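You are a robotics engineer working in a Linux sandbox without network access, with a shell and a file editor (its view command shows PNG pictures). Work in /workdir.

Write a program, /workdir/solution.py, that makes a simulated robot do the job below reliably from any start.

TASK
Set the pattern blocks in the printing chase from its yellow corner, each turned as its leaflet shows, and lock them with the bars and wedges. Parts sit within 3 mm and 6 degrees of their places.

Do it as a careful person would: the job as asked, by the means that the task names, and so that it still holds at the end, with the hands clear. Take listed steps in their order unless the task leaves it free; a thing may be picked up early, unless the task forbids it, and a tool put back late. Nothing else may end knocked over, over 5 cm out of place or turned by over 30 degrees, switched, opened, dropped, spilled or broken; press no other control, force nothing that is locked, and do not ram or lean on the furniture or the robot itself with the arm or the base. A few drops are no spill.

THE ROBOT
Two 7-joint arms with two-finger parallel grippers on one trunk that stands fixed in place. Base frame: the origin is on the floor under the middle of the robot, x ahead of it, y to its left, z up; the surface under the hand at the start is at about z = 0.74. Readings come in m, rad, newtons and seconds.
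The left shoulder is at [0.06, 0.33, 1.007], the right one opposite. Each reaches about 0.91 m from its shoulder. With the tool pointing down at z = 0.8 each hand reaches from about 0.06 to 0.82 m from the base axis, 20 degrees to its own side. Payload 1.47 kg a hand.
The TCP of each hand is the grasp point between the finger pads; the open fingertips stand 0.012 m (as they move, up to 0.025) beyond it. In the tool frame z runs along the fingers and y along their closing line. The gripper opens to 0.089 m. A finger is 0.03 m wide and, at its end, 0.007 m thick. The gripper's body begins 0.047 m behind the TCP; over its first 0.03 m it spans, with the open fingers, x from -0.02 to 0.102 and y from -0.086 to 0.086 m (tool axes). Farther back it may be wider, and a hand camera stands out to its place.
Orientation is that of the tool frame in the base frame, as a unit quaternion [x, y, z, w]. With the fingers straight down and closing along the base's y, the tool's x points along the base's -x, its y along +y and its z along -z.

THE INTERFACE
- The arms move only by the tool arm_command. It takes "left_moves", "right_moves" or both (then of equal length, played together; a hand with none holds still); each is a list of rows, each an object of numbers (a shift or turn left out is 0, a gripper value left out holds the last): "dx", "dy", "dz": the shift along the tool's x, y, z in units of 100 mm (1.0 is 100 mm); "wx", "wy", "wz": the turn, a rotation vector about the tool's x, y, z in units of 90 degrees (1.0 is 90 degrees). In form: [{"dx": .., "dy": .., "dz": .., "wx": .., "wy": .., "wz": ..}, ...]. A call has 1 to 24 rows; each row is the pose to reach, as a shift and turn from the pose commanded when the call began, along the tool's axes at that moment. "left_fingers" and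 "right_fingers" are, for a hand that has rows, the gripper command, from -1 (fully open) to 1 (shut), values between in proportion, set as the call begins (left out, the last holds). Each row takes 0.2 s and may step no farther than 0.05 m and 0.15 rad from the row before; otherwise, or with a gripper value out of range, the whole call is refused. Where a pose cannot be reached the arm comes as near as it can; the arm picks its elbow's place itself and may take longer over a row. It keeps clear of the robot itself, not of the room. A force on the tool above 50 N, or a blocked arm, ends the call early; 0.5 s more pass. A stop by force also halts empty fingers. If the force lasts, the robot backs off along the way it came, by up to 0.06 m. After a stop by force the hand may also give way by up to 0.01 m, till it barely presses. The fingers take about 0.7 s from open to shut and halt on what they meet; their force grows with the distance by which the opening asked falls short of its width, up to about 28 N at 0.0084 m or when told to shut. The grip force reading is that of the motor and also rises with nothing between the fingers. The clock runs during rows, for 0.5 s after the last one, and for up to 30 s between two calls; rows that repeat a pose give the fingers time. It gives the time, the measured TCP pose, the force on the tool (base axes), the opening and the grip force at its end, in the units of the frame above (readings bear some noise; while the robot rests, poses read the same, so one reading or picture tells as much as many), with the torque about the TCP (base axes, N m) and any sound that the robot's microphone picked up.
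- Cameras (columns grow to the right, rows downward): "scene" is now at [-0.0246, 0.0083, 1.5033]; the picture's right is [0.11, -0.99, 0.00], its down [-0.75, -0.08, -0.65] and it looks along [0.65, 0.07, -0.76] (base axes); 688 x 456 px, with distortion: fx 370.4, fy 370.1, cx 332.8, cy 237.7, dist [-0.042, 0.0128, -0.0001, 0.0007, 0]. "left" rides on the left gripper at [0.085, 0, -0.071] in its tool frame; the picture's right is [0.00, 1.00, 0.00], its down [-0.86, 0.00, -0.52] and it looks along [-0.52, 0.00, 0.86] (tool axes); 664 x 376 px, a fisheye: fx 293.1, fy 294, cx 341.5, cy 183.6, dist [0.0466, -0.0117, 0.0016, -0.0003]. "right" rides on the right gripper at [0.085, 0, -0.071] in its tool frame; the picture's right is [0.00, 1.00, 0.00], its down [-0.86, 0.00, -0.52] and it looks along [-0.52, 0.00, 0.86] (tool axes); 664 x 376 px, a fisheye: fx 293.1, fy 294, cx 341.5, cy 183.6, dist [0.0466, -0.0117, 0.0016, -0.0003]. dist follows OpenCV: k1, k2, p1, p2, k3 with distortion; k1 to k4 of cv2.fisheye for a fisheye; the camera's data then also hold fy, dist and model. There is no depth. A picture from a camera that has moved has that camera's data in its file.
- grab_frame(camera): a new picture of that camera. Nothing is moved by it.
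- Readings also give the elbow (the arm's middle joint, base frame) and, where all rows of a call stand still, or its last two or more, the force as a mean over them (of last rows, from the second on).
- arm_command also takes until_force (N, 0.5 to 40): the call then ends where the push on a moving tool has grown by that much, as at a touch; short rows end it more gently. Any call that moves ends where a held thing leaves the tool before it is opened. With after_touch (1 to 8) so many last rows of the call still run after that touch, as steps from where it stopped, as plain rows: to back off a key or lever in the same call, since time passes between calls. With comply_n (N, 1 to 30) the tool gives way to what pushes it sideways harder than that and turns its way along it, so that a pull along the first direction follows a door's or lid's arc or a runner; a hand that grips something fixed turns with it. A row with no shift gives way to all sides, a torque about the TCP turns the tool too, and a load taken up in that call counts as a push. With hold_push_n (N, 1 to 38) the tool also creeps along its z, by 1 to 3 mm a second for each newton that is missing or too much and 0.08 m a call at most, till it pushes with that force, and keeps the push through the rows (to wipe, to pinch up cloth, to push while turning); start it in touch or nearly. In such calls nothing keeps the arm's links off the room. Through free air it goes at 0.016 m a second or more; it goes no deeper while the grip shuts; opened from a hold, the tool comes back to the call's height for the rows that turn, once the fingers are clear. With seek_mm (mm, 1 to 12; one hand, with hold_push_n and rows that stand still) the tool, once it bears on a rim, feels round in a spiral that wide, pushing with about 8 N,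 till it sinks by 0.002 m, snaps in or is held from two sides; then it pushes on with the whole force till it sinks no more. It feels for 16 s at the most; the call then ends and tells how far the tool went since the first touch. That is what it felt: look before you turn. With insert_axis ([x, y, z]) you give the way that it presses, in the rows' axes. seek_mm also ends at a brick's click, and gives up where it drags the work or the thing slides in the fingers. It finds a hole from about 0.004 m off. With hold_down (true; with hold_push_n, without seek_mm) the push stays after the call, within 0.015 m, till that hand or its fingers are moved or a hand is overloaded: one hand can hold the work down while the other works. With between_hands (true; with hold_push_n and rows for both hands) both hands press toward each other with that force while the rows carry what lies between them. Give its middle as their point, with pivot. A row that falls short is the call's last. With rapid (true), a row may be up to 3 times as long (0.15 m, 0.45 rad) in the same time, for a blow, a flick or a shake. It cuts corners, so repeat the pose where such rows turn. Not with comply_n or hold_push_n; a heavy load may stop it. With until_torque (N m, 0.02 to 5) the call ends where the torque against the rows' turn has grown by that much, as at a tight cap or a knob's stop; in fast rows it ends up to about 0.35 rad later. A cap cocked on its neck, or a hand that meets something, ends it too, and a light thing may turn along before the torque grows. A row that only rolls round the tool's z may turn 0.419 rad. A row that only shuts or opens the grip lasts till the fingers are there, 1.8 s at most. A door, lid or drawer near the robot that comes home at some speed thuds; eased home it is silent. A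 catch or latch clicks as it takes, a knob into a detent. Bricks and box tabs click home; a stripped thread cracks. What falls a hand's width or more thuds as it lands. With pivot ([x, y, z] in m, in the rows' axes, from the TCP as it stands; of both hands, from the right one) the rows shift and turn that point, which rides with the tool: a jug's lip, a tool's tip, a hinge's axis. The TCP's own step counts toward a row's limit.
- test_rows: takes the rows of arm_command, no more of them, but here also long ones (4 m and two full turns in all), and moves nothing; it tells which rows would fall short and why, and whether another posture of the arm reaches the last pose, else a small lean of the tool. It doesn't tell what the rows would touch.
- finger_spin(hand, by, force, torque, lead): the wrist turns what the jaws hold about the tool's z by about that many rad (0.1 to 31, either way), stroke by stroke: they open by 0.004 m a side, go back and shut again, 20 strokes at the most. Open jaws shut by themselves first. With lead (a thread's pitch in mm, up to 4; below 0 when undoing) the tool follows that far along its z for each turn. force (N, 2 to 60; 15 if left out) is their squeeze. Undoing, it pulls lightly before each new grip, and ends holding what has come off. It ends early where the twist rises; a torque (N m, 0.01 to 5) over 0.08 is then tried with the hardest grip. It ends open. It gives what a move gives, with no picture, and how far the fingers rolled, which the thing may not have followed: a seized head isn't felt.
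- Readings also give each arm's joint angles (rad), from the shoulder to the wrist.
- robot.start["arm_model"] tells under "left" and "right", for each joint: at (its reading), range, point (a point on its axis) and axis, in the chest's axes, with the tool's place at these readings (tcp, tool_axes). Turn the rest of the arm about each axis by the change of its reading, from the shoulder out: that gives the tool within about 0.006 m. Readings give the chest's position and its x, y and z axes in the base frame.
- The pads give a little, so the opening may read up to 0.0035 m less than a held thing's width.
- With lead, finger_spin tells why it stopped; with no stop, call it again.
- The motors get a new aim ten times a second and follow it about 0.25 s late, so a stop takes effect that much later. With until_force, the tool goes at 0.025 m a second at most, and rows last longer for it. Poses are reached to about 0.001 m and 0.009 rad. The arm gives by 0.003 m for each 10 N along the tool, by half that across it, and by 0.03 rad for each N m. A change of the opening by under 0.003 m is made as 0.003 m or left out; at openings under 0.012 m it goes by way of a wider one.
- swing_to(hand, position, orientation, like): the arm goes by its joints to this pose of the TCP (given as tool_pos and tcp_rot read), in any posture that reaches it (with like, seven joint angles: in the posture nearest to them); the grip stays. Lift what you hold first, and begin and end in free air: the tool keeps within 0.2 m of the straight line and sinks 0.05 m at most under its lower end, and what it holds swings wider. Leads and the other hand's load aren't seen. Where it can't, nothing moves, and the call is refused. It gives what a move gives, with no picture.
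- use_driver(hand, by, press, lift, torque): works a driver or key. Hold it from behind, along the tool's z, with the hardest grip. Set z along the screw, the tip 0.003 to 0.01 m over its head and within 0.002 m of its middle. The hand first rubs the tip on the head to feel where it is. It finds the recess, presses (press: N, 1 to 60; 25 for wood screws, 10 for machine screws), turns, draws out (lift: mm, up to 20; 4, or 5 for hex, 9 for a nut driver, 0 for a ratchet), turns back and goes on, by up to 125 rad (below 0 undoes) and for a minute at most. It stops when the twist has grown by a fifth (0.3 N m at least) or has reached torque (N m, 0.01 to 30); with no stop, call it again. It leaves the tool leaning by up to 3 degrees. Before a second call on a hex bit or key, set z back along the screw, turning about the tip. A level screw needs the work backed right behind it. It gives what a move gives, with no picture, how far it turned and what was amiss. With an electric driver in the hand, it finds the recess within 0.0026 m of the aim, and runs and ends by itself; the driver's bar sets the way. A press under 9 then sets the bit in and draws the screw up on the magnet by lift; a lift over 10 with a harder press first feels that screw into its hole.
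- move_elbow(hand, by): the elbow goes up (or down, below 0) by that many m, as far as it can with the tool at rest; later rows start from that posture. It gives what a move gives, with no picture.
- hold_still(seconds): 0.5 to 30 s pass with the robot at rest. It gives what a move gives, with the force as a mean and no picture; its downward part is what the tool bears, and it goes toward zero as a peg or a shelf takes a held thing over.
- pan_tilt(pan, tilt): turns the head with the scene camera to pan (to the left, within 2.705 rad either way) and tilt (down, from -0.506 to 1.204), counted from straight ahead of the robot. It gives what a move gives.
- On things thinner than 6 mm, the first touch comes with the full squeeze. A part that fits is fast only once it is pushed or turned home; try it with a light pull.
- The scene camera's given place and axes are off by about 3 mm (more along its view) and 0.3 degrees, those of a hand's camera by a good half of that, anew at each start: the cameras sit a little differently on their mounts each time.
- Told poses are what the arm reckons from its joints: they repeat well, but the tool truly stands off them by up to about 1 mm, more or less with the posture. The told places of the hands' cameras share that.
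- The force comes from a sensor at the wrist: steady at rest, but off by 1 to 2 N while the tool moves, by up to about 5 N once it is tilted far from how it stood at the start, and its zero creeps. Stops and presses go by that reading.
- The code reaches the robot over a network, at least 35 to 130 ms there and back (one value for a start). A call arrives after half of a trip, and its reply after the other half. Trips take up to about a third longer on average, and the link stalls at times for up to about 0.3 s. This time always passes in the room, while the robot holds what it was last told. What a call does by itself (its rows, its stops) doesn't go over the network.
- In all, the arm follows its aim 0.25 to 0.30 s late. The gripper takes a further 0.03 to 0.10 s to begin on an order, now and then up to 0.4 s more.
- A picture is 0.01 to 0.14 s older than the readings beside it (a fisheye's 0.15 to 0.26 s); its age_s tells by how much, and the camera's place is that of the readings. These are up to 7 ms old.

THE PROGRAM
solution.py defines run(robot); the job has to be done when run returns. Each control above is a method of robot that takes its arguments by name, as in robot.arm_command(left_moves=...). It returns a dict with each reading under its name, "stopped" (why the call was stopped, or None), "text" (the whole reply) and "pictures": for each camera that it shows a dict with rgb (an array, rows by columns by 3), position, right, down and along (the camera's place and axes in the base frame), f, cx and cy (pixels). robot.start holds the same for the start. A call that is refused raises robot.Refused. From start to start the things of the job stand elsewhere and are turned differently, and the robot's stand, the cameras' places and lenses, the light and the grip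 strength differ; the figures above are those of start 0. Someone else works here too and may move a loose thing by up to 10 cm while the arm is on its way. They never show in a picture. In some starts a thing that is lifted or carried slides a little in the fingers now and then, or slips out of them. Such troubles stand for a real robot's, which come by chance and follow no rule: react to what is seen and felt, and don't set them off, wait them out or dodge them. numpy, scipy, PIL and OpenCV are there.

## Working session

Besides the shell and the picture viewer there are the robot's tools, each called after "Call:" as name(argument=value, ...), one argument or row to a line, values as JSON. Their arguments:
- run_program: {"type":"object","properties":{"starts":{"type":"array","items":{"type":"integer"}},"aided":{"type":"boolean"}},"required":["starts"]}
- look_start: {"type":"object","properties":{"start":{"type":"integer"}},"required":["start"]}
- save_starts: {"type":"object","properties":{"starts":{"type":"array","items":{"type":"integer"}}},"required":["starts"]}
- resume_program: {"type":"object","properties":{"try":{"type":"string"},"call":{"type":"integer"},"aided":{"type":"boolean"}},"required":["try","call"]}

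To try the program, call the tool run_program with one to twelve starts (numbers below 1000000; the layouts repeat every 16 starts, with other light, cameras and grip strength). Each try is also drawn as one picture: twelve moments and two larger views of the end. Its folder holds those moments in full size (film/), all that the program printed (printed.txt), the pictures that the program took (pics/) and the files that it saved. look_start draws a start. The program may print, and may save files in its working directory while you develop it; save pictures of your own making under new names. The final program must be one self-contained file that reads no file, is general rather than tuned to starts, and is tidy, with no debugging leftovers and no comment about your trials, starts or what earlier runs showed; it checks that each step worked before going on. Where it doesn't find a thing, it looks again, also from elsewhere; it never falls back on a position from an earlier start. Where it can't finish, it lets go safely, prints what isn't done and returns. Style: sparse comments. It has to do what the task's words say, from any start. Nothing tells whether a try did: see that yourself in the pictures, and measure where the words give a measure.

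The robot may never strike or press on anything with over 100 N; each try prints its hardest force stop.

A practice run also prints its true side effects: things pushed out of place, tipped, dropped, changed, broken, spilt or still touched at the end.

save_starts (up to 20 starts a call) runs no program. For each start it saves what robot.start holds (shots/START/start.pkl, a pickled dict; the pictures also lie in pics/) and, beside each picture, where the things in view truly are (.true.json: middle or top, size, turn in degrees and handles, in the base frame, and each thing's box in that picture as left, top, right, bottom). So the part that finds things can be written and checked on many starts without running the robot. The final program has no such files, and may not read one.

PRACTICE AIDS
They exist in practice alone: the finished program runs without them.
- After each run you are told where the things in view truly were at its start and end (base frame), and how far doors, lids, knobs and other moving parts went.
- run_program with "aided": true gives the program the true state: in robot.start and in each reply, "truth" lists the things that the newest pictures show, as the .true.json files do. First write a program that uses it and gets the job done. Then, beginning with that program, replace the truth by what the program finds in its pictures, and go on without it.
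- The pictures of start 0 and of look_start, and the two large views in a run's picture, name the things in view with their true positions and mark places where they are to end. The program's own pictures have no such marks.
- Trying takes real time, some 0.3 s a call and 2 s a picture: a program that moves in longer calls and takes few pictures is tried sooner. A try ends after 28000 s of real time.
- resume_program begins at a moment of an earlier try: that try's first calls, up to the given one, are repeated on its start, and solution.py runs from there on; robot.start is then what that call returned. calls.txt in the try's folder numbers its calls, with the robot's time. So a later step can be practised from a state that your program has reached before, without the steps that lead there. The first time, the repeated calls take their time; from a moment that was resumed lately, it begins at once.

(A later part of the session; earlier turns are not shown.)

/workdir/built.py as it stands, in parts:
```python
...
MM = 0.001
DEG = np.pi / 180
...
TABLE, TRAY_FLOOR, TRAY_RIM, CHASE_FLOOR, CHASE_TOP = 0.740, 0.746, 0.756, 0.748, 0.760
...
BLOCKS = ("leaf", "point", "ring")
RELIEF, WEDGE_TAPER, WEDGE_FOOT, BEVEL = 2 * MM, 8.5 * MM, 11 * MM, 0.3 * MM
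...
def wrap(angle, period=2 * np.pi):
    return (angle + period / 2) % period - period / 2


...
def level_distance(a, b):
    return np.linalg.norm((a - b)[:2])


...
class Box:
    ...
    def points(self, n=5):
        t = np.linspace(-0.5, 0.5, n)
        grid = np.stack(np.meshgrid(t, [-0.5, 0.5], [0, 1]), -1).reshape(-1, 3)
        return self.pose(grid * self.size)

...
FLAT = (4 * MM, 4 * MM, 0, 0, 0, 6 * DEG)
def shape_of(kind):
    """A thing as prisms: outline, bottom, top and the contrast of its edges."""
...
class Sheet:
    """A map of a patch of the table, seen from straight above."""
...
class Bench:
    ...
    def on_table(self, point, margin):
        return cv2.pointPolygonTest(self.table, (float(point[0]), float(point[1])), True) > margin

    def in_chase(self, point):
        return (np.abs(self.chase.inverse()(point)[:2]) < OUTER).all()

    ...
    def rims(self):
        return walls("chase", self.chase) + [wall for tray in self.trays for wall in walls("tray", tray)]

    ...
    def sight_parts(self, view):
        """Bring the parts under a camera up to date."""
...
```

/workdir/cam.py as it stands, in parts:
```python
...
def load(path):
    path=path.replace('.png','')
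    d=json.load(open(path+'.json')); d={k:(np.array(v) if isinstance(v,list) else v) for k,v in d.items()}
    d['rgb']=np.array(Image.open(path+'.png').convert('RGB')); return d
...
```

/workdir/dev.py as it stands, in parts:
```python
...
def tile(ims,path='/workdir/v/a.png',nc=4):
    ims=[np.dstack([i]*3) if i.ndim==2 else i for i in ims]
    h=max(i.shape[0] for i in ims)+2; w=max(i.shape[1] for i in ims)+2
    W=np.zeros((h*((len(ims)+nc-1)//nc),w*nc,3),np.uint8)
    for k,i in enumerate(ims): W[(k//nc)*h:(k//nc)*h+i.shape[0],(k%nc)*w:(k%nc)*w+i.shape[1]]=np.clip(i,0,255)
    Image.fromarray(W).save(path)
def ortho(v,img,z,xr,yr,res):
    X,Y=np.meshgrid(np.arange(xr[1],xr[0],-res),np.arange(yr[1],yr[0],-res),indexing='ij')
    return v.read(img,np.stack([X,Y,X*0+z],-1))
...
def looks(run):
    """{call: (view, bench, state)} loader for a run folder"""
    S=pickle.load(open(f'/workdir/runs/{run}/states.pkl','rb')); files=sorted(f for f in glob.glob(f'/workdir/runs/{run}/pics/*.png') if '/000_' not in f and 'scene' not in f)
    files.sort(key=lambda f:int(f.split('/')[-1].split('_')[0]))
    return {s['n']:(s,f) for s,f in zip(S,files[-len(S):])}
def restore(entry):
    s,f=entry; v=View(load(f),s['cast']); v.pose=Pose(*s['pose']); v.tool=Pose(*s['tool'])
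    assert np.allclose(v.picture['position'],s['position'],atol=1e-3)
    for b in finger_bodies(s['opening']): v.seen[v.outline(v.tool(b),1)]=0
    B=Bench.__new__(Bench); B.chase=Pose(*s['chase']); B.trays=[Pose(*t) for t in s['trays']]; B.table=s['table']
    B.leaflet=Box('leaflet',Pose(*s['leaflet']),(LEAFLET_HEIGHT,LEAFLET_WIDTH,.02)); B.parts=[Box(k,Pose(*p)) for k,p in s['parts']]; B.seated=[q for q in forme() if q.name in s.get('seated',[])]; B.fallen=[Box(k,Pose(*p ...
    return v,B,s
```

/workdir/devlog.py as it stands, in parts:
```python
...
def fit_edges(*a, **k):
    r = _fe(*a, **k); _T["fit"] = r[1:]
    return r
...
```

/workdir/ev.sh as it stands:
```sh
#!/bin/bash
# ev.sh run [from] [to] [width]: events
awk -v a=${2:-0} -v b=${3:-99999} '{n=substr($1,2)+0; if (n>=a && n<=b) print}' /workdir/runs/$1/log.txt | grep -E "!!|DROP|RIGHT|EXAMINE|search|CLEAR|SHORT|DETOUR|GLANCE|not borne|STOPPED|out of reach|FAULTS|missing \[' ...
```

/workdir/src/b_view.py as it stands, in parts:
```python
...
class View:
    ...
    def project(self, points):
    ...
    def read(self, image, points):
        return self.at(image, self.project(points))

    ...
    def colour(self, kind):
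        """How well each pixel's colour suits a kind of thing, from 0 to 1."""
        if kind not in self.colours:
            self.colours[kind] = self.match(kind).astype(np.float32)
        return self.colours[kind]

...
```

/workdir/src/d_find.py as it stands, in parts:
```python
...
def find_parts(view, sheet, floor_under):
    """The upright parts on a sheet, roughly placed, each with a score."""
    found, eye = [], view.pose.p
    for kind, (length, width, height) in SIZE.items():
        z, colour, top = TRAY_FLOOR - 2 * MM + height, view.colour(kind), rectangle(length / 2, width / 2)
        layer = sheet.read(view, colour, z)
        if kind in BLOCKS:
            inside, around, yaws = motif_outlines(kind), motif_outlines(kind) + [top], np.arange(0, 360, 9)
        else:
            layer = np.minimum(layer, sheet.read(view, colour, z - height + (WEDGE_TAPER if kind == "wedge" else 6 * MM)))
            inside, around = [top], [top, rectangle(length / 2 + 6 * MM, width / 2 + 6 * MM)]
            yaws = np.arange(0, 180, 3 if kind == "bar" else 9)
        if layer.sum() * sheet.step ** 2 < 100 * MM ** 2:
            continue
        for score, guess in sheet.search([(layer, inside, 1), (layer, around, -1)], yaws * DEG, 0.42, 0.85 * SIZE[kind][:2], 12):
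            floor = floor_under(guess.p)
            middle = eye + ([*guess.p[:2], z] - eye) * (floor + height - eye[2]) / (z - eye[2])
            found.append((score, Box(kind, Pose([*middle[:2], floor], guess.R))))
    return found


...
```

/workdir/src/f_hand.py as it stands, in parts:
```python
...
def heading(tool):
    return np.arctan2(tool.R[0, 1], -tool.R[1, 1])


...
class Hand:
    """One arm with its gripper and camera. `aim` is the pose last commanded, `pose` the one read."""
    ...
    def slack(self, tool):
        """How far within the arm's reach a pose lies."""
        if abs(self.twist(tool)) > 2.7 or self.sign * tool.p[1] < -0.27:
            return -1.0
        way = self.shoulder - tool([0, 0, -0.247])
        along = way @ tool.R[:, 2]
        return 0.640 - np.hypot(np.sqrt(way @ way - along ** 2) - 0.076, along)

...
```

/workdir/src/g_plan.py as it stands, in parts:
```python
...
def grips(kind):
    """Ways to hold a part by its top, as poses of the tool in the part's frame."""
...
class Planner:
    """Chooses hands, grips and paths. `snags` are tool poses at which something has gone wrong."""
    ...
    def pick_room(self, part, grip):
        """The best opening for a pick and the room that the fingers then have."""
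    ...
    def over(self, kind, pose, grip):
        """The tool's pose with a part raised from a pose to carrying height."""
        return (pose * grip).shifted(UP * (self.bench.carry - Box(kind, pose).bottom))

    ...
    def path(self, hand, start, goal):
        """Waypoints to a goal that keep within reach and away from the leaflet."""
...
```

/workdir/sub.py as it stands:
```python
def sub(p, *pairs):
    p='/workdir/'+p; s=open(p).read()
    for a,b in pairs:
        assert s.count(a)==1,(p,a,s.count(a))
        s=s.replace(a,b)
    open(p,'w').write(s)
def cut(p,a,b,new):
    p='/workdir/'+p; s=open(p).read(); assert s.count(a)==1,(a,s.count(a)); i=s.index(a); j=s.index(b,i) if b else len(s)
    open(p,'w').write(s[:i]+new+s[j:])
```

View /workdir/runs/013_start13/film.png

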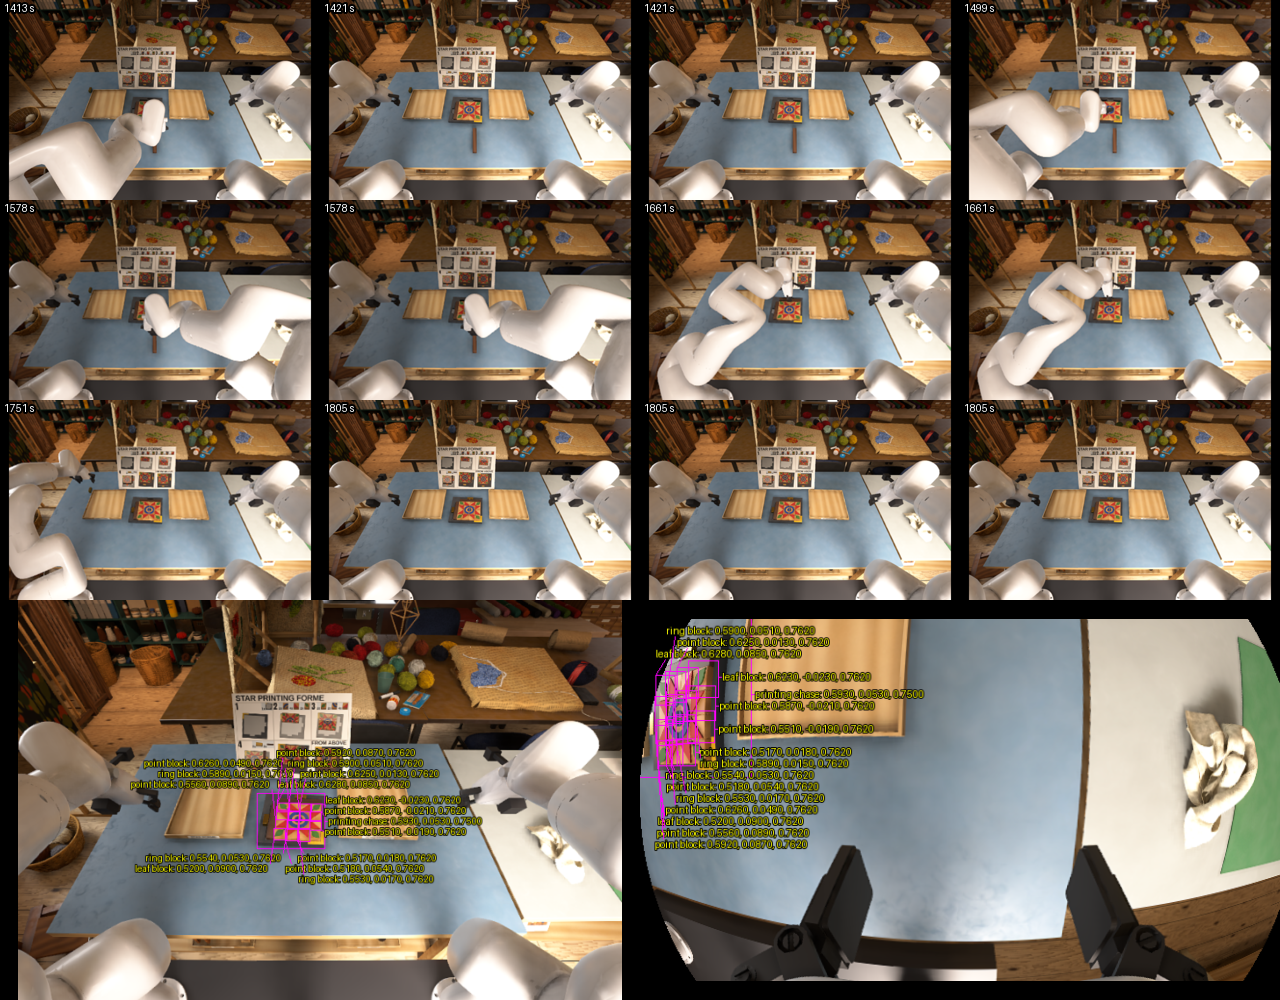

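Call:
run_program(
  starts=[11,14,15,17,18,20],
  aided=true,
)

```text
start 11: the program ran to its end; ended at 1152 s after 646 calls; force stops 0; side effects: none; picture: runs/014_start11/film.png
truly, at the start (base frame, m): printing chase middle [0.625, 0.059, 0.75], turned -87.0 degrees; leaf block middle [0.652, 0.25, 0.76], turned -176.0 degrees; point block middle [0.65, -0.225, 0.76], turned -87.0 degrees; point block middle [0.578, -0.227, 0.76], turned 5.0 degrees; leaf block middle [0.653, 0.328, 0.76], turned -4.0 degrees; point block middle [0.648, -0.159, 0.76], turned 177.0 degrees; ring block middle [0.652, 0.382, 0.76], turned 176.0 degrees; ring block middle [0.579, 0.355, 0.76], turned -149.0 degrees; point block middle [0.579, -0.293, 0.76], turned -174.0 degrees; point block middle [0.725, 0.25, 0.76], turned -92.0 degrees; ring block middle [0.721, -0.157, 0.76], turned -88.0 degrees; ring block middle [0.673, -0.277, 0.76], turned -94.0 degrees; point block middle [0.725, 0.316, 0.76], turned 91.0 degrees; leaf block middle [0.592, 0.485, 0.754], turned -15.0 degrees; point block middle [0.579, 0.25, 0.76], turned 86.0 degrees; point block middle [0.723, -0.223, 0.76], turned 89.0 degrees
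truly, at the end (base frame, m): printing chase middle [0.625, 0.059, 0.75], turned -87.0 degrees; leaf block middle [0.588, 0.132, 0.762], turned 93.0 degrees; point block middle [0.624, 0.134, 0.762], turned 3.0 degrees; point block middle [0.699, 0.065, 0.762], turned 3.0 degrees; leaf block middle [0.696, 0.137, 0.762], turned 3.0 degrees; point block middle [0.629, 0.026, 0.762], turned -87.0 degrees; ring block middle [0.626, 0.098, 0.762], turned 93.0 degrees; ring block middle [0.663, 0.063, 0.762], turned -87.0 degrees; point block middle [0.665, 0.027, 0.762], turned -177.0 degrees; point block middle [0.698, 0.101, 0.762], turned -87.0 degrees; ring block middle [0.662, 0.099, 0.762], turned 3.0 degrees; ring block middle [0.627, 0.062, 0.762], turned -177.0 degrees; point block middle [0.59, 0.096, 0.762], turned -177.0 degrees; leaf block middle [0.701, 0.029, 0.762], turned -87.0 degrees; point block middle [0.66, 0.135, 0.762], turned 93.0 degrees; point block middle [0.591, 0.06, 0.762], turned 93.0 degrees
Not done: the second wedge is not set
Not done: the fingers have no room for a grip
om for a grip
[588 1060] !! Trouble in fill the fingers have no room for a grip
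[597 1072] !! Trouble in fill the fingers have no room for a grip
[606 1084] !! Trouble in fill the fingers have no room for a grip
[615 1098] !! Trouble in fill the fingers have no room for a grip
[624 1112] !! Trouble in fill the fingers have no room for a grip
[633 1126] !! Trouble in fill the fingers have no room for a grip
[642 1141] !! Trouble in fill the fingers have no room for a grip
[645 1152] END real 1629

start 14: the program ran to its end; ended at 891 s after 513 calls; force stops 0; side effects: none; picture: runs/014_start14/film.png
truly, at the start (base frame, m): printing chase middle [0.601, 0.071, 0.75], turned -92.0 degrees; leaf block middle [0.652, 0.25, 0.76], turned -176.0 degrees; point block middle [0.652, -0.196, 0.76], turned -89.0 degrees; point block middle [0.579, -0.196, 0.76], turned 3.0 degrees; leaf block middle [0.652, 0.316, 0.76], turned -175.0 degrees; point block middle [0.652, -0.13, 0.76], turned 176.0 degrees; ring block middle [0.652, 0.382, 0.76], turned 176.0 degrees; ring block middle [0.579, 0.316, 0.76], turned 95.0 degrees; point block middle [0.589, -0.262, 0.76], turned 175.0 degrees; point block middle [0.725, 0.25, 0.76], turned -92.0 degrees; ring block middle [0.725, -0.13, 0.76], turned -90.0 degrees; ring block middle [0.652, -0.262, 0.76], turned 178.0 degrees; point block middle [0.725, 0.316, 0.76], turned 91.0 degrees; leaf block middle [0.579, 0.382, 0.76], turned -2.0 degrees; point block middle [0.579, 0.25, 0.76], turned 86.0 degrees; point block middle [0.714, -0.197, 0.76], turned 15.0 degrees
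truly, at the end (base frame, m): printing chase middle [0.601, 0.071, 0.75], turned -92.0 degrees; leaf block middle [0.566, 0.038, 0.762], turned 178.0 degrees; point block middle [0.602, 0.037, 0.762], turned -92.0 degrees; point block middle [0.675, 0.071, 0.762], turned -2.0 degrees; leaf block middle [0.569, 0.146, 0.762], turned 88.0 degrees; point block middle [0.638, 0.036, 0.762], turned 178.0 degrees; ring block middle [0.604, 0.109, 0.762], turned 88.0 degrees; ring block middle [0.64, 0.108, 0.762], turned -2.0 degrees; point block middle [0.567, 0.074, 0.762], turned 88.0 degrees; point block middle [0.676, 0.107, 0.762], turned -92.0 degrees; ring block middle [0.639, 0.072, 0.762], turned -92.0 degrees; ring block middle [0.603, 0.073, 0.762], turned 178.0 degrees; point block middle [0.568, 0.11, 0.762], turned 178.0 degrees; leaf block middle [0.677, 0.143, 0.762], turned -2.0 degrees; point block middle [0.641, 0.144, 0.762], turned 88.0 degrees; point block middle [0.605, 0.145, 0.762], turned -2.0 degrees
[327 568] !! Trouble in take a point does not lie as it did
[484 838] !! Trouble in lay the wedge met something on its way
[510 884] FAULTS []
[512 891] END real 1332

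start 15: the program ran to its end; ended at 967 s after 526 calls; force stops 0; side effects: none; picture: runs/014_start15/film.png
truly, at the start (base frame, m): printing chase middle [0.676, 0.006, 0.75], turned -98.0 degrees; leaf block middle [0.604, 0.436, 0.754], turned 110.0 degrees; point block middle [0.702, -0.246, 0.76], turned -89.0 degrees; point block middle [0.629, -0.246, 0.76], turned 3.0 degrees; leaf block middle [0.719, 0.268, 0.76], turned -100.0 degrees; point block middle [0.702, -0.18, 0.76], turned 176.0 degrees; ring block middle [0.736, 0.323, 0.76], turned -81.0 degrees; ring block middle [0.629, 0.266, 0.76], turned 95.0 degrees; point block middle [0.629, -0.312, 0.76], turned -176.0 degrees; point block middle [0.714, 0.206, 0.76], turned -26.0 degrees; ring block middle [0.775, -0.18, 0.76], turned -90.0 degrees; ring block middle [0.702, -0.312, 0.76], turned 178.0 degrees; point block middle [0.775, 0.266, 0.76], turned 91.0 degrees; leaf block middle [0.629, 0.332, 0.76], turned -2.0 degrees; point block middle [0.629, 0.2, 0.76], turned 86.0 degrees; point block middle [0.779, -0.284, 0.76], turned -42.0 degrees
truly, at the end (base frame, m): printing chase middle [0.676, 0.006, 0.75], turned -98.0 degrees; leaf block middle [0.653, 0.084, 0.762], turned 82.0 degrees; point block middle [0.673, -0.028, 0.762], turned -98.0 degrees; point block middle [0.688, 0.079, 0.762], turned -8.0 degrees; leaf block middle [0.637, -0.023, 0.762], turned 172.0 degrees; point block middle [0.709, -0.033, 0.762], turned 172.0 degrees; ring block middle [0.678, 0.008, 0.762], turned 172.0 degrees; ring block middle [0.719, 0.038, 0.762], turned -8.0 degrees; point block middle [0.648, 0.049, 0.762], turned 172.0 degrees; point block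 middle [0.755, 0.033, 0.762], turned -98.0 degrees; ring block middle [0.714, 0.003, 0.762], turned -98.0 degrees; ring block middle [0.683, 0.044, 0.762], turned 82.0 degrees; point block middle [0.643, 0.013, 0.762], turned 82.0 degrees; leaf block middle [0.76, 0.069, 0.762], turned -8.0 degrees; point block middle [0.724, 0.074, 0.762], turned 82.0 degrees; point block middle [0.749, -0.002, 0.762], turned -8.0 degrees
[116 218] !! Trouble in lay the point has slid too far in the fingers
[118 220] !! Trouble in lay the point has slid too far in the fingers
[523 958] FAULTS []
[525 966] END real 1357

start 17: the program ran to its end; ended at 906 s after 515 calls; force stops 0; side effects: none; picture: runs/014_start17/film.png
truly, at the start (base frame, m): printing chase middle [0.604, 0.065, 0.75], turned 166.0 degrees; leaf block middle [0.652, 0.25, 0.76], turned -176.0 degrees; point block middle [0.646, -0.182, 0.76], turned 3.0 degrees; point block middle [0.579, -0.196, 0.76], turned 3.0 degrees; leaf block middle [0.652, 0.316, 0.76], turned -175.0 degrees; point block middle [0.652, -0.13, 0.76], turned 176.0 degrees; ring block middle [0.652, 0.382, 0.76], turned 176.0 degrees; ring block middle [0.579, 0.316, 0.76], turned 95.0 degrees; point block middle [0.579, -0.262, 0.76], turned -176.0 degrees; point block middle [0.725, 0.25, 0.76], turned -92.0 degrees; ring block middle [0.725, -0.13, 0.76], turned -90.0 degrees; ring block middle [0.652, -0.262, 0.76], turned 178.0 degrees; point block middle [0.725, 0.316, 0.76], turned 91.0 degrees; leaf block middle [0.591, 0.487, 0.754], turned 71.0 degrees; point block middle [0.579, 0.25, 0.76], turned 86.0 degrees; point block middle [0.742, -0.212, 0.76], turned 111.0 degrees
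truly, at the end (base frame, m): printing chase middle [0.604, 0.065, 0.75], turned 166.0 degrees; leaf block middle [0.553, 0.002, 0.762], turned 166.0 degrees; point block middle [0.675, 0.045, 0.762], turned -104.0 degrees; point block middle [0.666, 0.01, 0.762], turned -14.0 degrees; leaf block middle [0.579, 0.106, 0.762], turned 76.0 degrees; point block middle [0.57, 0.072, 0.762], turned 166.0 degrees; ring block middle [0.596, 0.028, 0.762], turned 166.0 degrees; ring block middle [0.64, 0.054, 0.762], turned -14.0 degrees; point block middle [0.622, -0.016, 0.762], turned 166.0 degrees; point block middle [0.587, -0.007, 0.762], turned -104.0 degrees; ring block middle [0.631, 0.019, 0.762], turned -104.0 degrees; ring block middle [0.605, 0.063, 0.762], turned 76.0 degrees; point block middle [0.649, 0.089, 0.762], turned 76.0 degrees; leaf block middle [0.684, 0.08, 0.762], turned -14.0 degrees; point block middle [0.561, 0.037, 0.762], turned 76.0 degrees; point block middle [0.614, 0.097, 0.762], turned -14.0 degrees
[298 516] !! Trouble in step the fingers have no room for a grip
[512 894] FAULTS []
[514 906] END real 1347

start 18: the program ran to its end; ended at 855 s after 500 calls; force stops 0; side effects: none; picture: runs/014_start18/film.png
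truly, at the start (base frame, m): printing chase middle [0.66, 0.051, 0.75], turned -178.0 degrees; leaf block middle [0.652, 0.25, 0.76], turned -176.0 degrees; point block middle [0.652, -0.196, 0.76], turned -89.0 degrees; point block middle [0.579, -0.196, 0.76], turned 3.0 degrees; leaf block middle [0.652, 0.316, 0.76], turned -175.0 degrees; point block middle [0.652, -0.13, 0.76], turned 176.0 degrees; ring block middle [0.675, 0.375, 0.76], turned -152.0 degrees; ring block middle [0.579, 0.316, 0.76], turned 95.0 degrees; point block middle [0.579, -0.262, 0.76], turned -176.0 degrees; point block middle [0.725, 0.25, 0.76], turned -92.0 degrees; ring block middle [0.725, -0.13, 0.76], turned -90.0 degrees; ring block middle [0.652, -0.262, 0.76], turned 178.0 degrees; point block middle [0.738, 0.334, 0.76], turned -105.0 degrees; leaf block middle [0.691, 0.486, 0.754], turned 104.0 degrees; point block middle [0.579, 0.25, 0.76], turned 86.0 degrees; point block middle [0.748, -0.215, 0.76], turned -178.0 degrees
truly, at the end (base frame, m): printing chase middle [0.66, 0.051, 0.75], turned -178.0 degrees; leaf block middle [0.625, 0.083, 0.762], turned 92.0 degrees; point block middle [0.664, -0.024, 0.762], turned -88.0 degrees; point block middle [0.735, 0.014, 0.762], turned 2.0 degrees; leaf block middle [0.628, -0.024, 0.762], turned -178.0 degrees; point block middle [0.7, -0.023, 0.762], turned -178.0 degrees; ring block middle [0.662, 0.048, 0.762], turned 92.0 degrees; ring block middle [0.698, 0.049, 0.762], turned 2.0 degrees; point block middle [0.626, 0.047, 0.762], turned -178.0 degrees; point block middle [0.734, 0.05, 0.762], turned -88.0 degrees; ring block middle [0.699, 0.013, 0.762], turned -88.0 degrees; ring block middle [0.663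, 0.012, 0.762], turned -178.0 degrees; point block middle [0.697, 0.085, 0.762], turned 92.0 degrees; leaf block middle [0.733, 0.086, 0.762], turned 2.0 degrees; point block middle [0.627, 0.012, 0.762], turned 92.0 degrees; point block middle [0.661, 0.084, 0.762], turned 2.0 degrees
[273 458] !! Trouble in take a leaf does not lie as it did
[497 847] FAULTS []
[499 855] END real 1296

start 20: the program ran to its end; ended at 868 s after 514 calls; force stops 0; side effects: none; picture: runs/014_start20/film.png
truly, at the start (base frame, m): printing chase middle [0.603, -0.038, 0.75], turned 167.0 degrees; leaf block middle [0.652, 0.15, 0.76], turned -176.0 degrees; point block middle [0.645, -0.316, 0.76], turned -92.0 degrees; point block middle [0.572, -0.312, 0.76], turned 0.0 degrees; leaf block middle [0.652, 0.216, 0.76], turned -175.0 degrees; point block middle [0.648, -0.25, 0.76], turned 173.0 degrees; ring block middle [0.652, 0.282, 0.76], turned 176.0 degrees; ring block middle [0.579, 0.216, 0.76], turned 95.0 degrees; point block middle [0.569, -0.378, 0.76], turned -179.0 degrees; point block middle [0.725, 0.15, 0.76], turned -92.0 degrees; ring block middle [0.721, -0.254, 0.76], turned -93.0 degrees; ring block middle [0.641, -0.382, 0.76], turned 175.0 degrees; point block middle [0.725, 0.216, 0.76], turned 91.0 degrees; leaf block middle [0.579, 0.282, 0.76], turned -2.0 degrees; point block middle [0.579, 0.15, 0.76], turned 86.0 degrees; point block middle [0.717, -0.32, 0.76], turned 84.0 degrees
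truly, at the end (base frame, m): printing chase middle [0.603, -0.038, 0.75], turned 167.0 degrees; leaf block middle [0.578, 0.003, 0.762], turned 77.0 degrees; point block middle [0.589, -0.11, 0.762], turned -103.0 degrees; point block middle [0.667, -0.091, 0.762], turned -13.0 degrees; leaf block middle [0.553, -0.102, 0.762], turned 167.0 degrees; point block middle [0.57, -0.032, 0.762], turned 167.0 degrees; ring block middle [0.597, -0.075, 0.762], turned 167.0 degrees; ring block middle [0.64, -0.048, 0.762], turned -13.0 degrees; point block middle [0.624, -0.119, 0.762], turned 167.0 degrees; point block middle [0.675, -0.056, 0.762], turned -103.0 degrees; ring block middle [0.632, -0.083, 0.762], turned -103.0 degrees; ring block middle [0.605, -0.04, 0.762], turned 77.0 degrees; point block middle [0.648, -0.013, 0.762], turned 77.0 degrees; leaf block middle [0.683, -0.021, 0.762], turned -13.0 degrees; point block middle [0.561, -0.067, 0.762], turned 77.0 degrees; point block middle [0.613, -0.005, 0.762], turned -13.0 degrees
[70 128] !! Trouble in lay the point in the fingers cannot be made out
[112 200] !! Trouble in grasp the fingers missed a point
[512 861] FAULTS []
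[513 868] END real 1286
```

```bash
cd /workdir && ./ev.sh 014_start11 | head -12; grep -n "PLAN.*wedge" runs/014_start11/log.txt | head -4; python3 - <<'E'
import sys; sys.path.insert(0,'/workdir')
from dev import *
L=looks('014_start11'); ks=sorted(L); print(ks[:8],[k for k in ks if 480<k<530])
v,B,s=restore(L[ks[-1]]); print([(p.kind,p.pose.p*1000,round(p.pose.yaw/DEG)) for p in B.parts if not B.in_chase(p.pose.p)],[(t.p*1000,t.yaw/DEG) for t in B.trays],B.leaflet.pose.p,B.leaflet.pose.yaw/DEG)
tile([restore(L[k])[0].raw for k in ks[1:7]],nc=3)
E
```

```text
21 GLANCE (651.3,-243.8,740.0) ['wedge']
23 GLANCE (580.0,-170.0,740.0) ['wedge']
25 GLANCE (580.0,-340.0,740.0) ['wedge']
27 GLANCE (750.0,-170.0,740.0) ['wedge']
29 GLANCE (750.0,-340.0,740.0) ['wedge']
31 GLANCE (410.0,-170.0,740.0) ['wedge']
33 GLANCE (580.0,0.0,740.0) ['wedge']
36 GLANCE (410.0,-340.0,740.0) ['wedge']
39 GLANCE (750.0,0.0,740.0) ['wedge']
43 GLANCE (580.0,-510.0,740.0) ['wedge']
46 GLANCE (750.0,-510.0,740.0) ['wedge']
48 GLANCE (410.0,0.0,740.0) ['wedge']
370:[472 868] PLAN first wedge right direct score 3.41 of 2 (729.2,-289.5,746.0)y73.1 head 73 tilt 10 cpu 0.1
386:[490 894] PLAN first wedge right direct score 3.72 of 2 (715.3,-271.0,746.0)y54.3 head 54 tilt 10 cpu 0.1
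408:[516 944] PLAN second wedge None 1
422:[525 955] PLAN second wedge None 1
[7, 9, 11, 13, 17, 19, 21, 23] [484, 486, 488, 490, 493, 499, 509, 516, 519, 521, 523, 525, 528]
[('wedge', array([791.09, 470.18, 740.  ]), 114)] [(array([ 651.35, -243.79,  740.  ]), np.float64(1.6762141864467743)), (array([652.77, 334.65, 740.  ]), np.float64(0.2114076866364104))] [0.91 0.06 0.86] -0.9411841234524544
```

View /workdir/v/a.png

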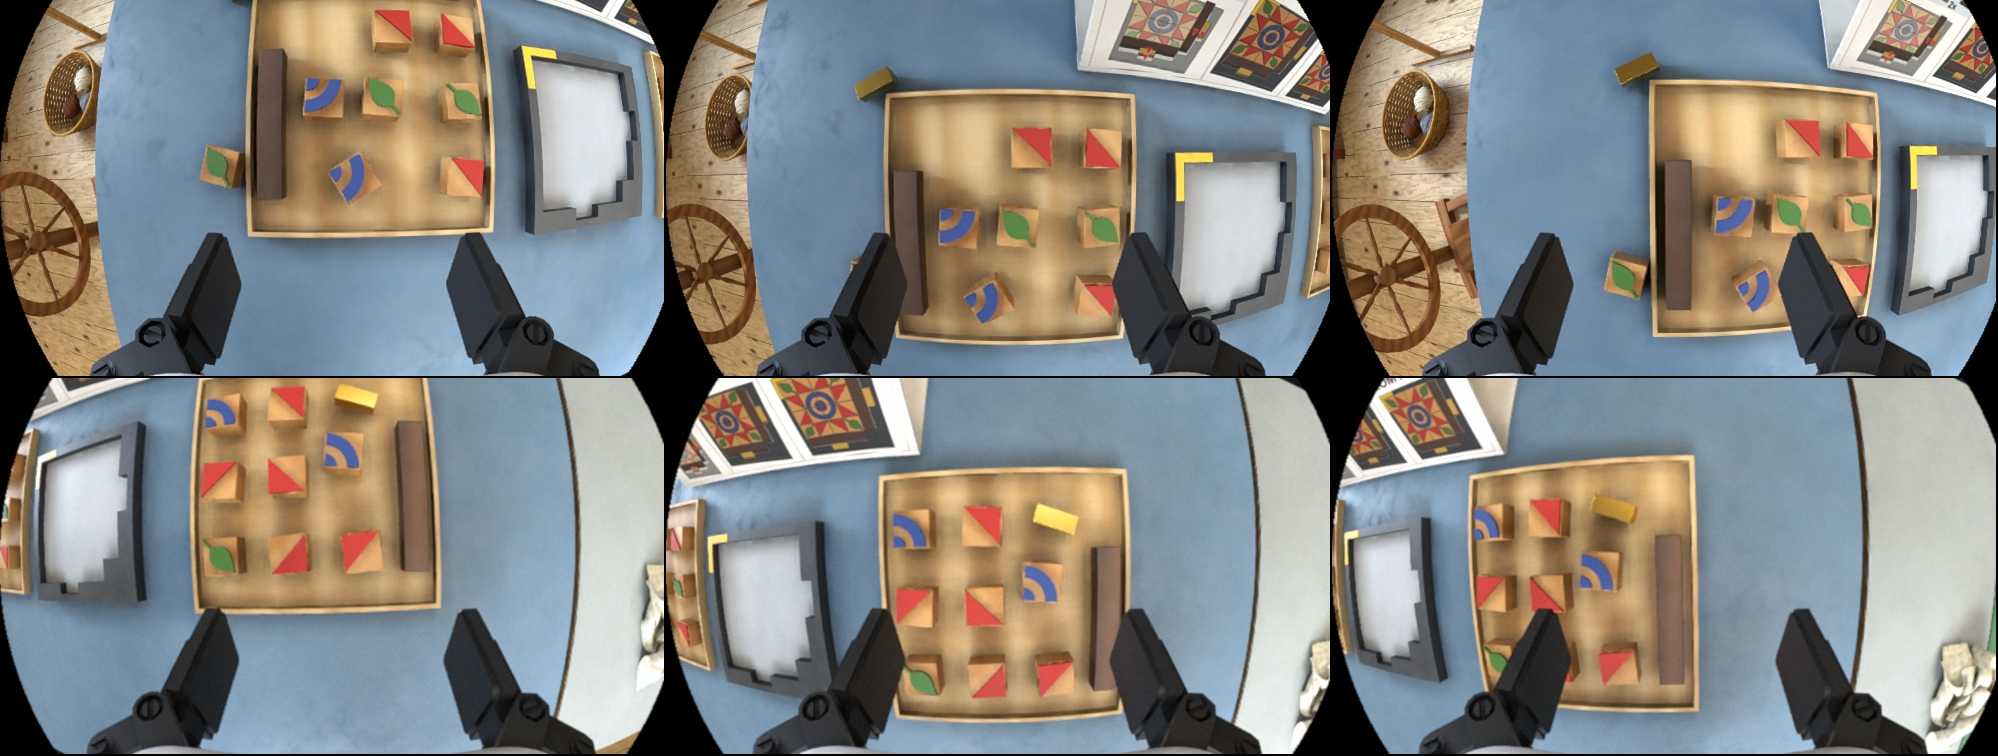

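```bash
cd /workdir && cat > t32.py <<'E'
from dev import *
class Rb: start=pickle.load(open('/workdir/shots/0/start.pkl','rb'))
L=looks('014_start11'); v,B,s=restore(L[sorted(L)[-1]])
H=[Hand(Rb,s) for s in ('left','right')]
for h in H: h.aim=h.home
P=Planner(B,H); part=[p for p in B.parts if not B.in_chase(p.pose.p)][0]
for g in grips('wedge'):
    tool=part.pose*g.pose
    print(f"h{heading(tool)/DEG:.0f} t{180-tool.lean/DEG:.0f} slack {H[0].slack(tool)*1000:.0f} {H[0].slack(P.over('wedge',part.pose,g.pose))*1000:.0f} room {P.pick_room(part,g)[0]*1000:.1f}",end=' | ')
print()
for n in (11,13):
    v,B,s=restore(L[n]); eye=v.pose.p; radius=min(0.3,1.1*(eye[2]-CHASE_TOP)); sheet=Sheet(eye[:2]-radius-.04,eye[:2]+radius+.04,2*MM)
    print(n,eye,radius,B.on_table(part.pose.p,.01),[(round(sc,2),p.pose.p) for sc,p in find_parts(v,sheet,B.floor_under) if p.kind=='wedge'], v.read(v.colour('wedge'),part.top), v.read(v.red,part.top), v.read(v.blue,part.top))
    print(fit_edges(v,shape_of('wedge'),part.pose,FLAT,(4,3,2,2),B.rims())[1:])
E
python3 t32.py; grep -E "parts|GLANCE" runs/014_start11/log.txt | head -50 | tail -30 | cut -c1-60 | paste - - 
```

```text
h114 t20 slack -54 -58 room 0.5 | h114 t20 slack -53 -57 room 2.5 | h114 t30 slack -68 -71 room 0.5 | h114 t30 slack -68 -71 room 2.7 | h114 t10 slack -41 -45 room 0.5 | h114 t10 slack -41 -45 room 2.5 | h114 t0 slack -29 -33 room 0.5 | h114 t0 slack -29 -33 room 2.5 | h114 t38 slack -81 -83 room 1.6 | h114 t38 slack -81 -83 room 2.9 | h-66 t20 slack -14 -17 room 3.6 | h-66 t20 slack -14 -17 room 4.0 | h-66 t30 slack -11 -12 room 3.0 | h-66 t30 slack -11 -12 room 4.0 | h-66 t10 slack -20 -24 room 3.0 | h-66 t10 slack -20 -24 room 4.0 | h-66 t0 slack -29 -33 room 0.5 | h-66 t0 slack -29 -33 room 2.5 | h-66 t38 slack -10 -10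 room 2.2 | h-66 t38 slack -10 -10 room 3.4 | 
11 [0.7  0.34 1.03] 0.2971636419374011 True [(np.float32(0.5), array([0.72, 0.15, 0.75])), (np.float32(0.46), array([0.83, 0.12, 0.74]))] 0.39058506 0.23034 -0.69190943
(np.float64(0.9565217391304348), np.float64(1.0))
13 [0.69 0.44 1.03] 0.2976952524291283 True [(np.float32(0.55), array([0.88, 0.2 , 0.74])), (np.float32(0.51), array([0.83, 0.11, 0.74])), (np.float32(0.48), array([0.72, 0.15, 0.75]))] 1.0 0.32036057 -0.95968145
(np.float64(0.9782608695652174), np.float64(1.0))
[36 83] GLANCE (410.0,-340.0,740.0) ['wedge']	[39 92]   parts 48421 sure 0 cpu 1.5
[39 92] GLANCE (750.0,0.0,740.0) ['wedge']	[43 101]   parts 48421 sure 0 cpu 1.9
[43 101] GLANCE (580.0,-510.0,740.0) ['wedge']	[46 110]   parts 48421 sure 0 cpu 2.0
[46 110] GLANCE (750.0,-510.0,740.0) ['wedge']	[48 115]   parts 48421 sure 0 cpu 2.0
[48 115] GLANCE (410.0,0.0,740.0) ['wedge']	[52 126]   parts 48421 sure 0 cpu 1.3
[52 126] GLANCE (410.0,-510.0,740.0) ['wedge']	[55 134]   parts 48421 sure 0 cpu 1.5
[55 134] GLANCE (580.0,170.0,740.0) ['wedge']	[58 141]   parts 48421 sure 0 cpu 1.7
[58 141] GLANCE (750.0,170.0,740.0) ['wedge']	[60 146]   parts 48422 sure 0 cpu 1.8
[63 153]   parts 48422 sure 5 cpu 1.3	[77 175]   parts 48422 sure 2 cpu 1.2
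[80 180]   parts 48422 sure 5 cpu 0.8	[94 202]   parts 48422 sure 2 cpu 1.2
[99 213]   parts 48422 sure 7 cpu 1.4	[117 242]   parts 48422 sure 3 cpu 1.4
[122 254]   parts 48422 sure 2 cpu 1.1	[141 285]   parts 48422 sure 5 cpu 1.4
[144 291]   parts 48422 sure 3 cpu 1.3	[158 312]   parts 48422 sure 7 cpu 1.5
[163 327]   parts 48422 sure 4 cpu 1.5	[181 357]   parts 48422 sure 4 cpu 1.2
[187 372]   parts 48422 sure 3 cpu 0.9	[205 401]   parts 48422 sure 7 cpu 1.4
```

```bash
cd /workdir && cat > t33.py <<'E'
from dev import *
L=looks('014_start11'); ims=[]
for n in (11,13):
    v,B,s=restore(L[n]); xr,yr=(0.74,0.84),(0.42,0.52)
    for im,z in ((v.raw,.764),(v.colour('wedge')*255,.768),(v.colour('wedge')*255,.7525)):
        ims.append(ortho(v,im,z,xr,yr,.0003))
tile(ims,nc=6)
E
python3 t33.py
```

```text
(no output)
```

View /workdir/v/a.png

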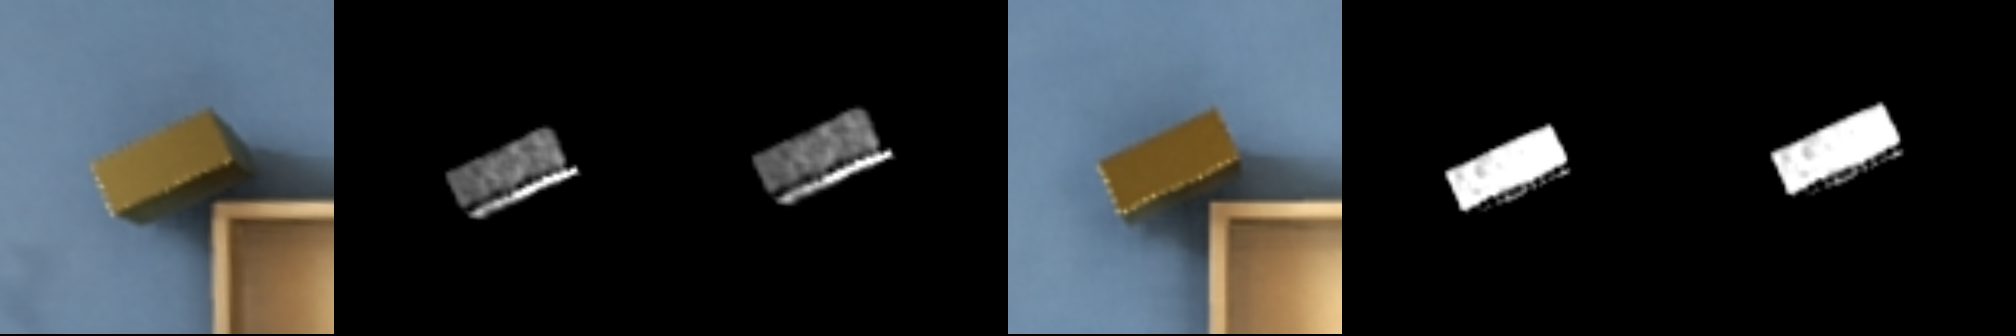

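```bash
cd /workdir && cat t26.py; cat > t34.py <<'E'
from dev import *
from multiprocessing import Pool
def one(run):
    L=looks(run); ks=sorted(L); out=[]
    ref=[p for p in restore(L[ks[min(len(ks)-1,30)]])[1].parts if p.kind not in BLOCKS]
    for n in ks[1:7]:
        v,B,s=restore(L[n]); B.parts=[]; sure=B.sight_parts(v)
        for p in B.parts:
            if p.kind not in BLOCKS:
                d=min([(np.linalg.norm(q.pose.p-p.pose.p),abs(wrap(q.pose.yaw-p.pose.yaw,np.pi))) for q in ref if q.kind==p.kind]+[(9,9)])
                out.append((p.kind,p in sure,d[0]<.004 and d[1]<.07))
    return out
if __name__=='__main__':
    runs=[f.split('/')[-2] for f in sorted(glob.glob('runs/*/states.pkl')) if f[5:8] in ('008','009','014') or f[5:8]=='011']
    with Pool(2) as P: R=P.map(one,runs)
    from collections import Counter
    print(len(runs),sorted(Counter(x for r in R for x in r).items()))
E
export OMP_NUM_THREADS=1; time python3 t34.py; python3 - <<'E'
from sub import *
sub('src/d_find.py',('''            layer = np.minimum(layer, sheet.read(view, colour, z - height + (WEDGE_TAPER if kind == "wedge" else 6 * MM)))
''','''            foot = sheet.read(view, colour, z - height + (WEDGE_TAPER if kind == "wedge" else 6 * MM))
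            layer = np.minimum(layer, np.maximum(foot, 0.6 * layer * (kind == "wedge")))
'''))
E
python3 t34.py
```

```text
# replay sight_parts on stored looks; report changes to good states
from dev import *
from multiprocessing import Pool
def one(a):
    run,n,e=a; v,B,s=restore(e)
    if s['held'] or not B.parts: return None
    cnt=lambda: "".join(str(sum(p.kind == k for p in B.others())) for k in COUNT)
    c0=cnt(); occ=[q for q in forme() if B.occupant(q)]
    B.sight_chase(v); sure=B.sight_parts(v); c1=cnt()
    lost=[q.name for q in occ if not B.occupant(q)]
    off=[(q.name[-3:],(B.offset(q,B.occupant(q))[0]*1000).round(1).tolist()) for q in B.seated if B.occupant(q) in sure and np.abs(B.offset(q,B.occupant(q))[0]).max()>.0022]
    if (c0=='48422' and c1!=c0) or lost or off: return f'{run}:{n} {c0}>{c1} lost {lost} off {off}'
if __name__=='__main__':
    A=[(r,n,e) for r in sys.argv[1:] for n,e in looks(r).items()]
    with Pool(2) as P: print(len(A),*filter(None,P.map(one,A,chunksize=4)),sep='\n')
19 [(('bar', False, np.False_), 3), (('bar', False, np.True_), 8), (('bar', True, np.False_), 8), (('bar', True, np.True_), 75), (('wedge', False, np.True_), 2), (('wedge', True, np.False_), 6), (('wedge', True, np.True_), 63)]
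19 [(('bar', False, np.False_), 3), (('bar', False, np.True_), 8), (('bar', True, np.False_), 8), (('bar', True, np.True_), 75), (('wedge', False, np.False_), 4), (('wedge', True, np.False_), 7), (('wedge', True, np.True_), 68)]
real	1m33.017s
user	2m58.253s
sys	0m0.411s
```

```bash
cd /workdir && cat > t35.py <<'E'
from dev import *
from multiprocessing import Pool
def one(run):
    L=looks(run); ks=sorted(L); out=[]
    ref=[p for p in restore(L[ks[min(len(ks)-1,30)]])[1].parts if p.kind=='wedge']
    for n in ks[1:7]:
        v,B,s=restore(L[n]); B.parts=[]; sure=B.sight_parts(v)
        for p in B.parts:
            if p.kind=='wedge':
                d=min([(np.linalg.norm(q.pose.p-p.pose.p),abs(wrap(q.pose.yaw-p.pose.yaw,np.pi))) for q in ref]+[(9,9)])
                if not(d[0]<.004 and d[1]<.07):
                    x,y=v.project(p.top).astype(int); im=np.pad(v.raw,((40,40),(40,40),(0,0)))[y:y+80,x:x+80]; im=cv2.resize(im,None,fx=3,fy=3).clip(0,255).astype(np.uint8)
                    px=(v.project(p.points(2)[[1,3,7,5]])-[x-40,y-40]+.5)*3; cv2.polylines(im,[px.astype(np.int32)],True,(255,0,0))
                    out.append((f'{run}:{n} sure {p in sure} d {d[0]*1000:.0f} {d[1]/DEG:.0f} dist {level_distance(p.top,v.pose.p):.2f}',im))
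    return out
if __name__=='__main__':
    runs=[f.split('/')[-2] for f in sorted(glob.glob('runs/*/states.pkl')) if f[5:8] in ('008','009','014','011')]
    with Pool(2) as P: R=sum(P.map(one,runs),[])
    for t,_ in R: print(t)
    tile([i for _,i in R],nc=6)
E
OMP_NUM_THREADS=1 python3 t35.py
```

```text
008_start2:9 sure False d 13 1 dist 0.19
008_start3:19 sure True d 8 0 dist 0.11
009_start6:9 sure True d 203 43 dist 0.16
009_start6:11 sure True d 202 44 dist 0.05
009_start6:14 sure False d 9 26 dist 0.17
009_start7:14 sure True d 34 38 dist 0.11
009_start7:16 sure True d 34 38 dist 0.07
009_start7:30 sure True d 34 39 dist 0.07
009_start9:9 sure False d 400 5 dist 0.16
009_start9:11 sure True d 405 18 dist 0.06
014_start18:9 sure False d 11 1 dist 0.20
```

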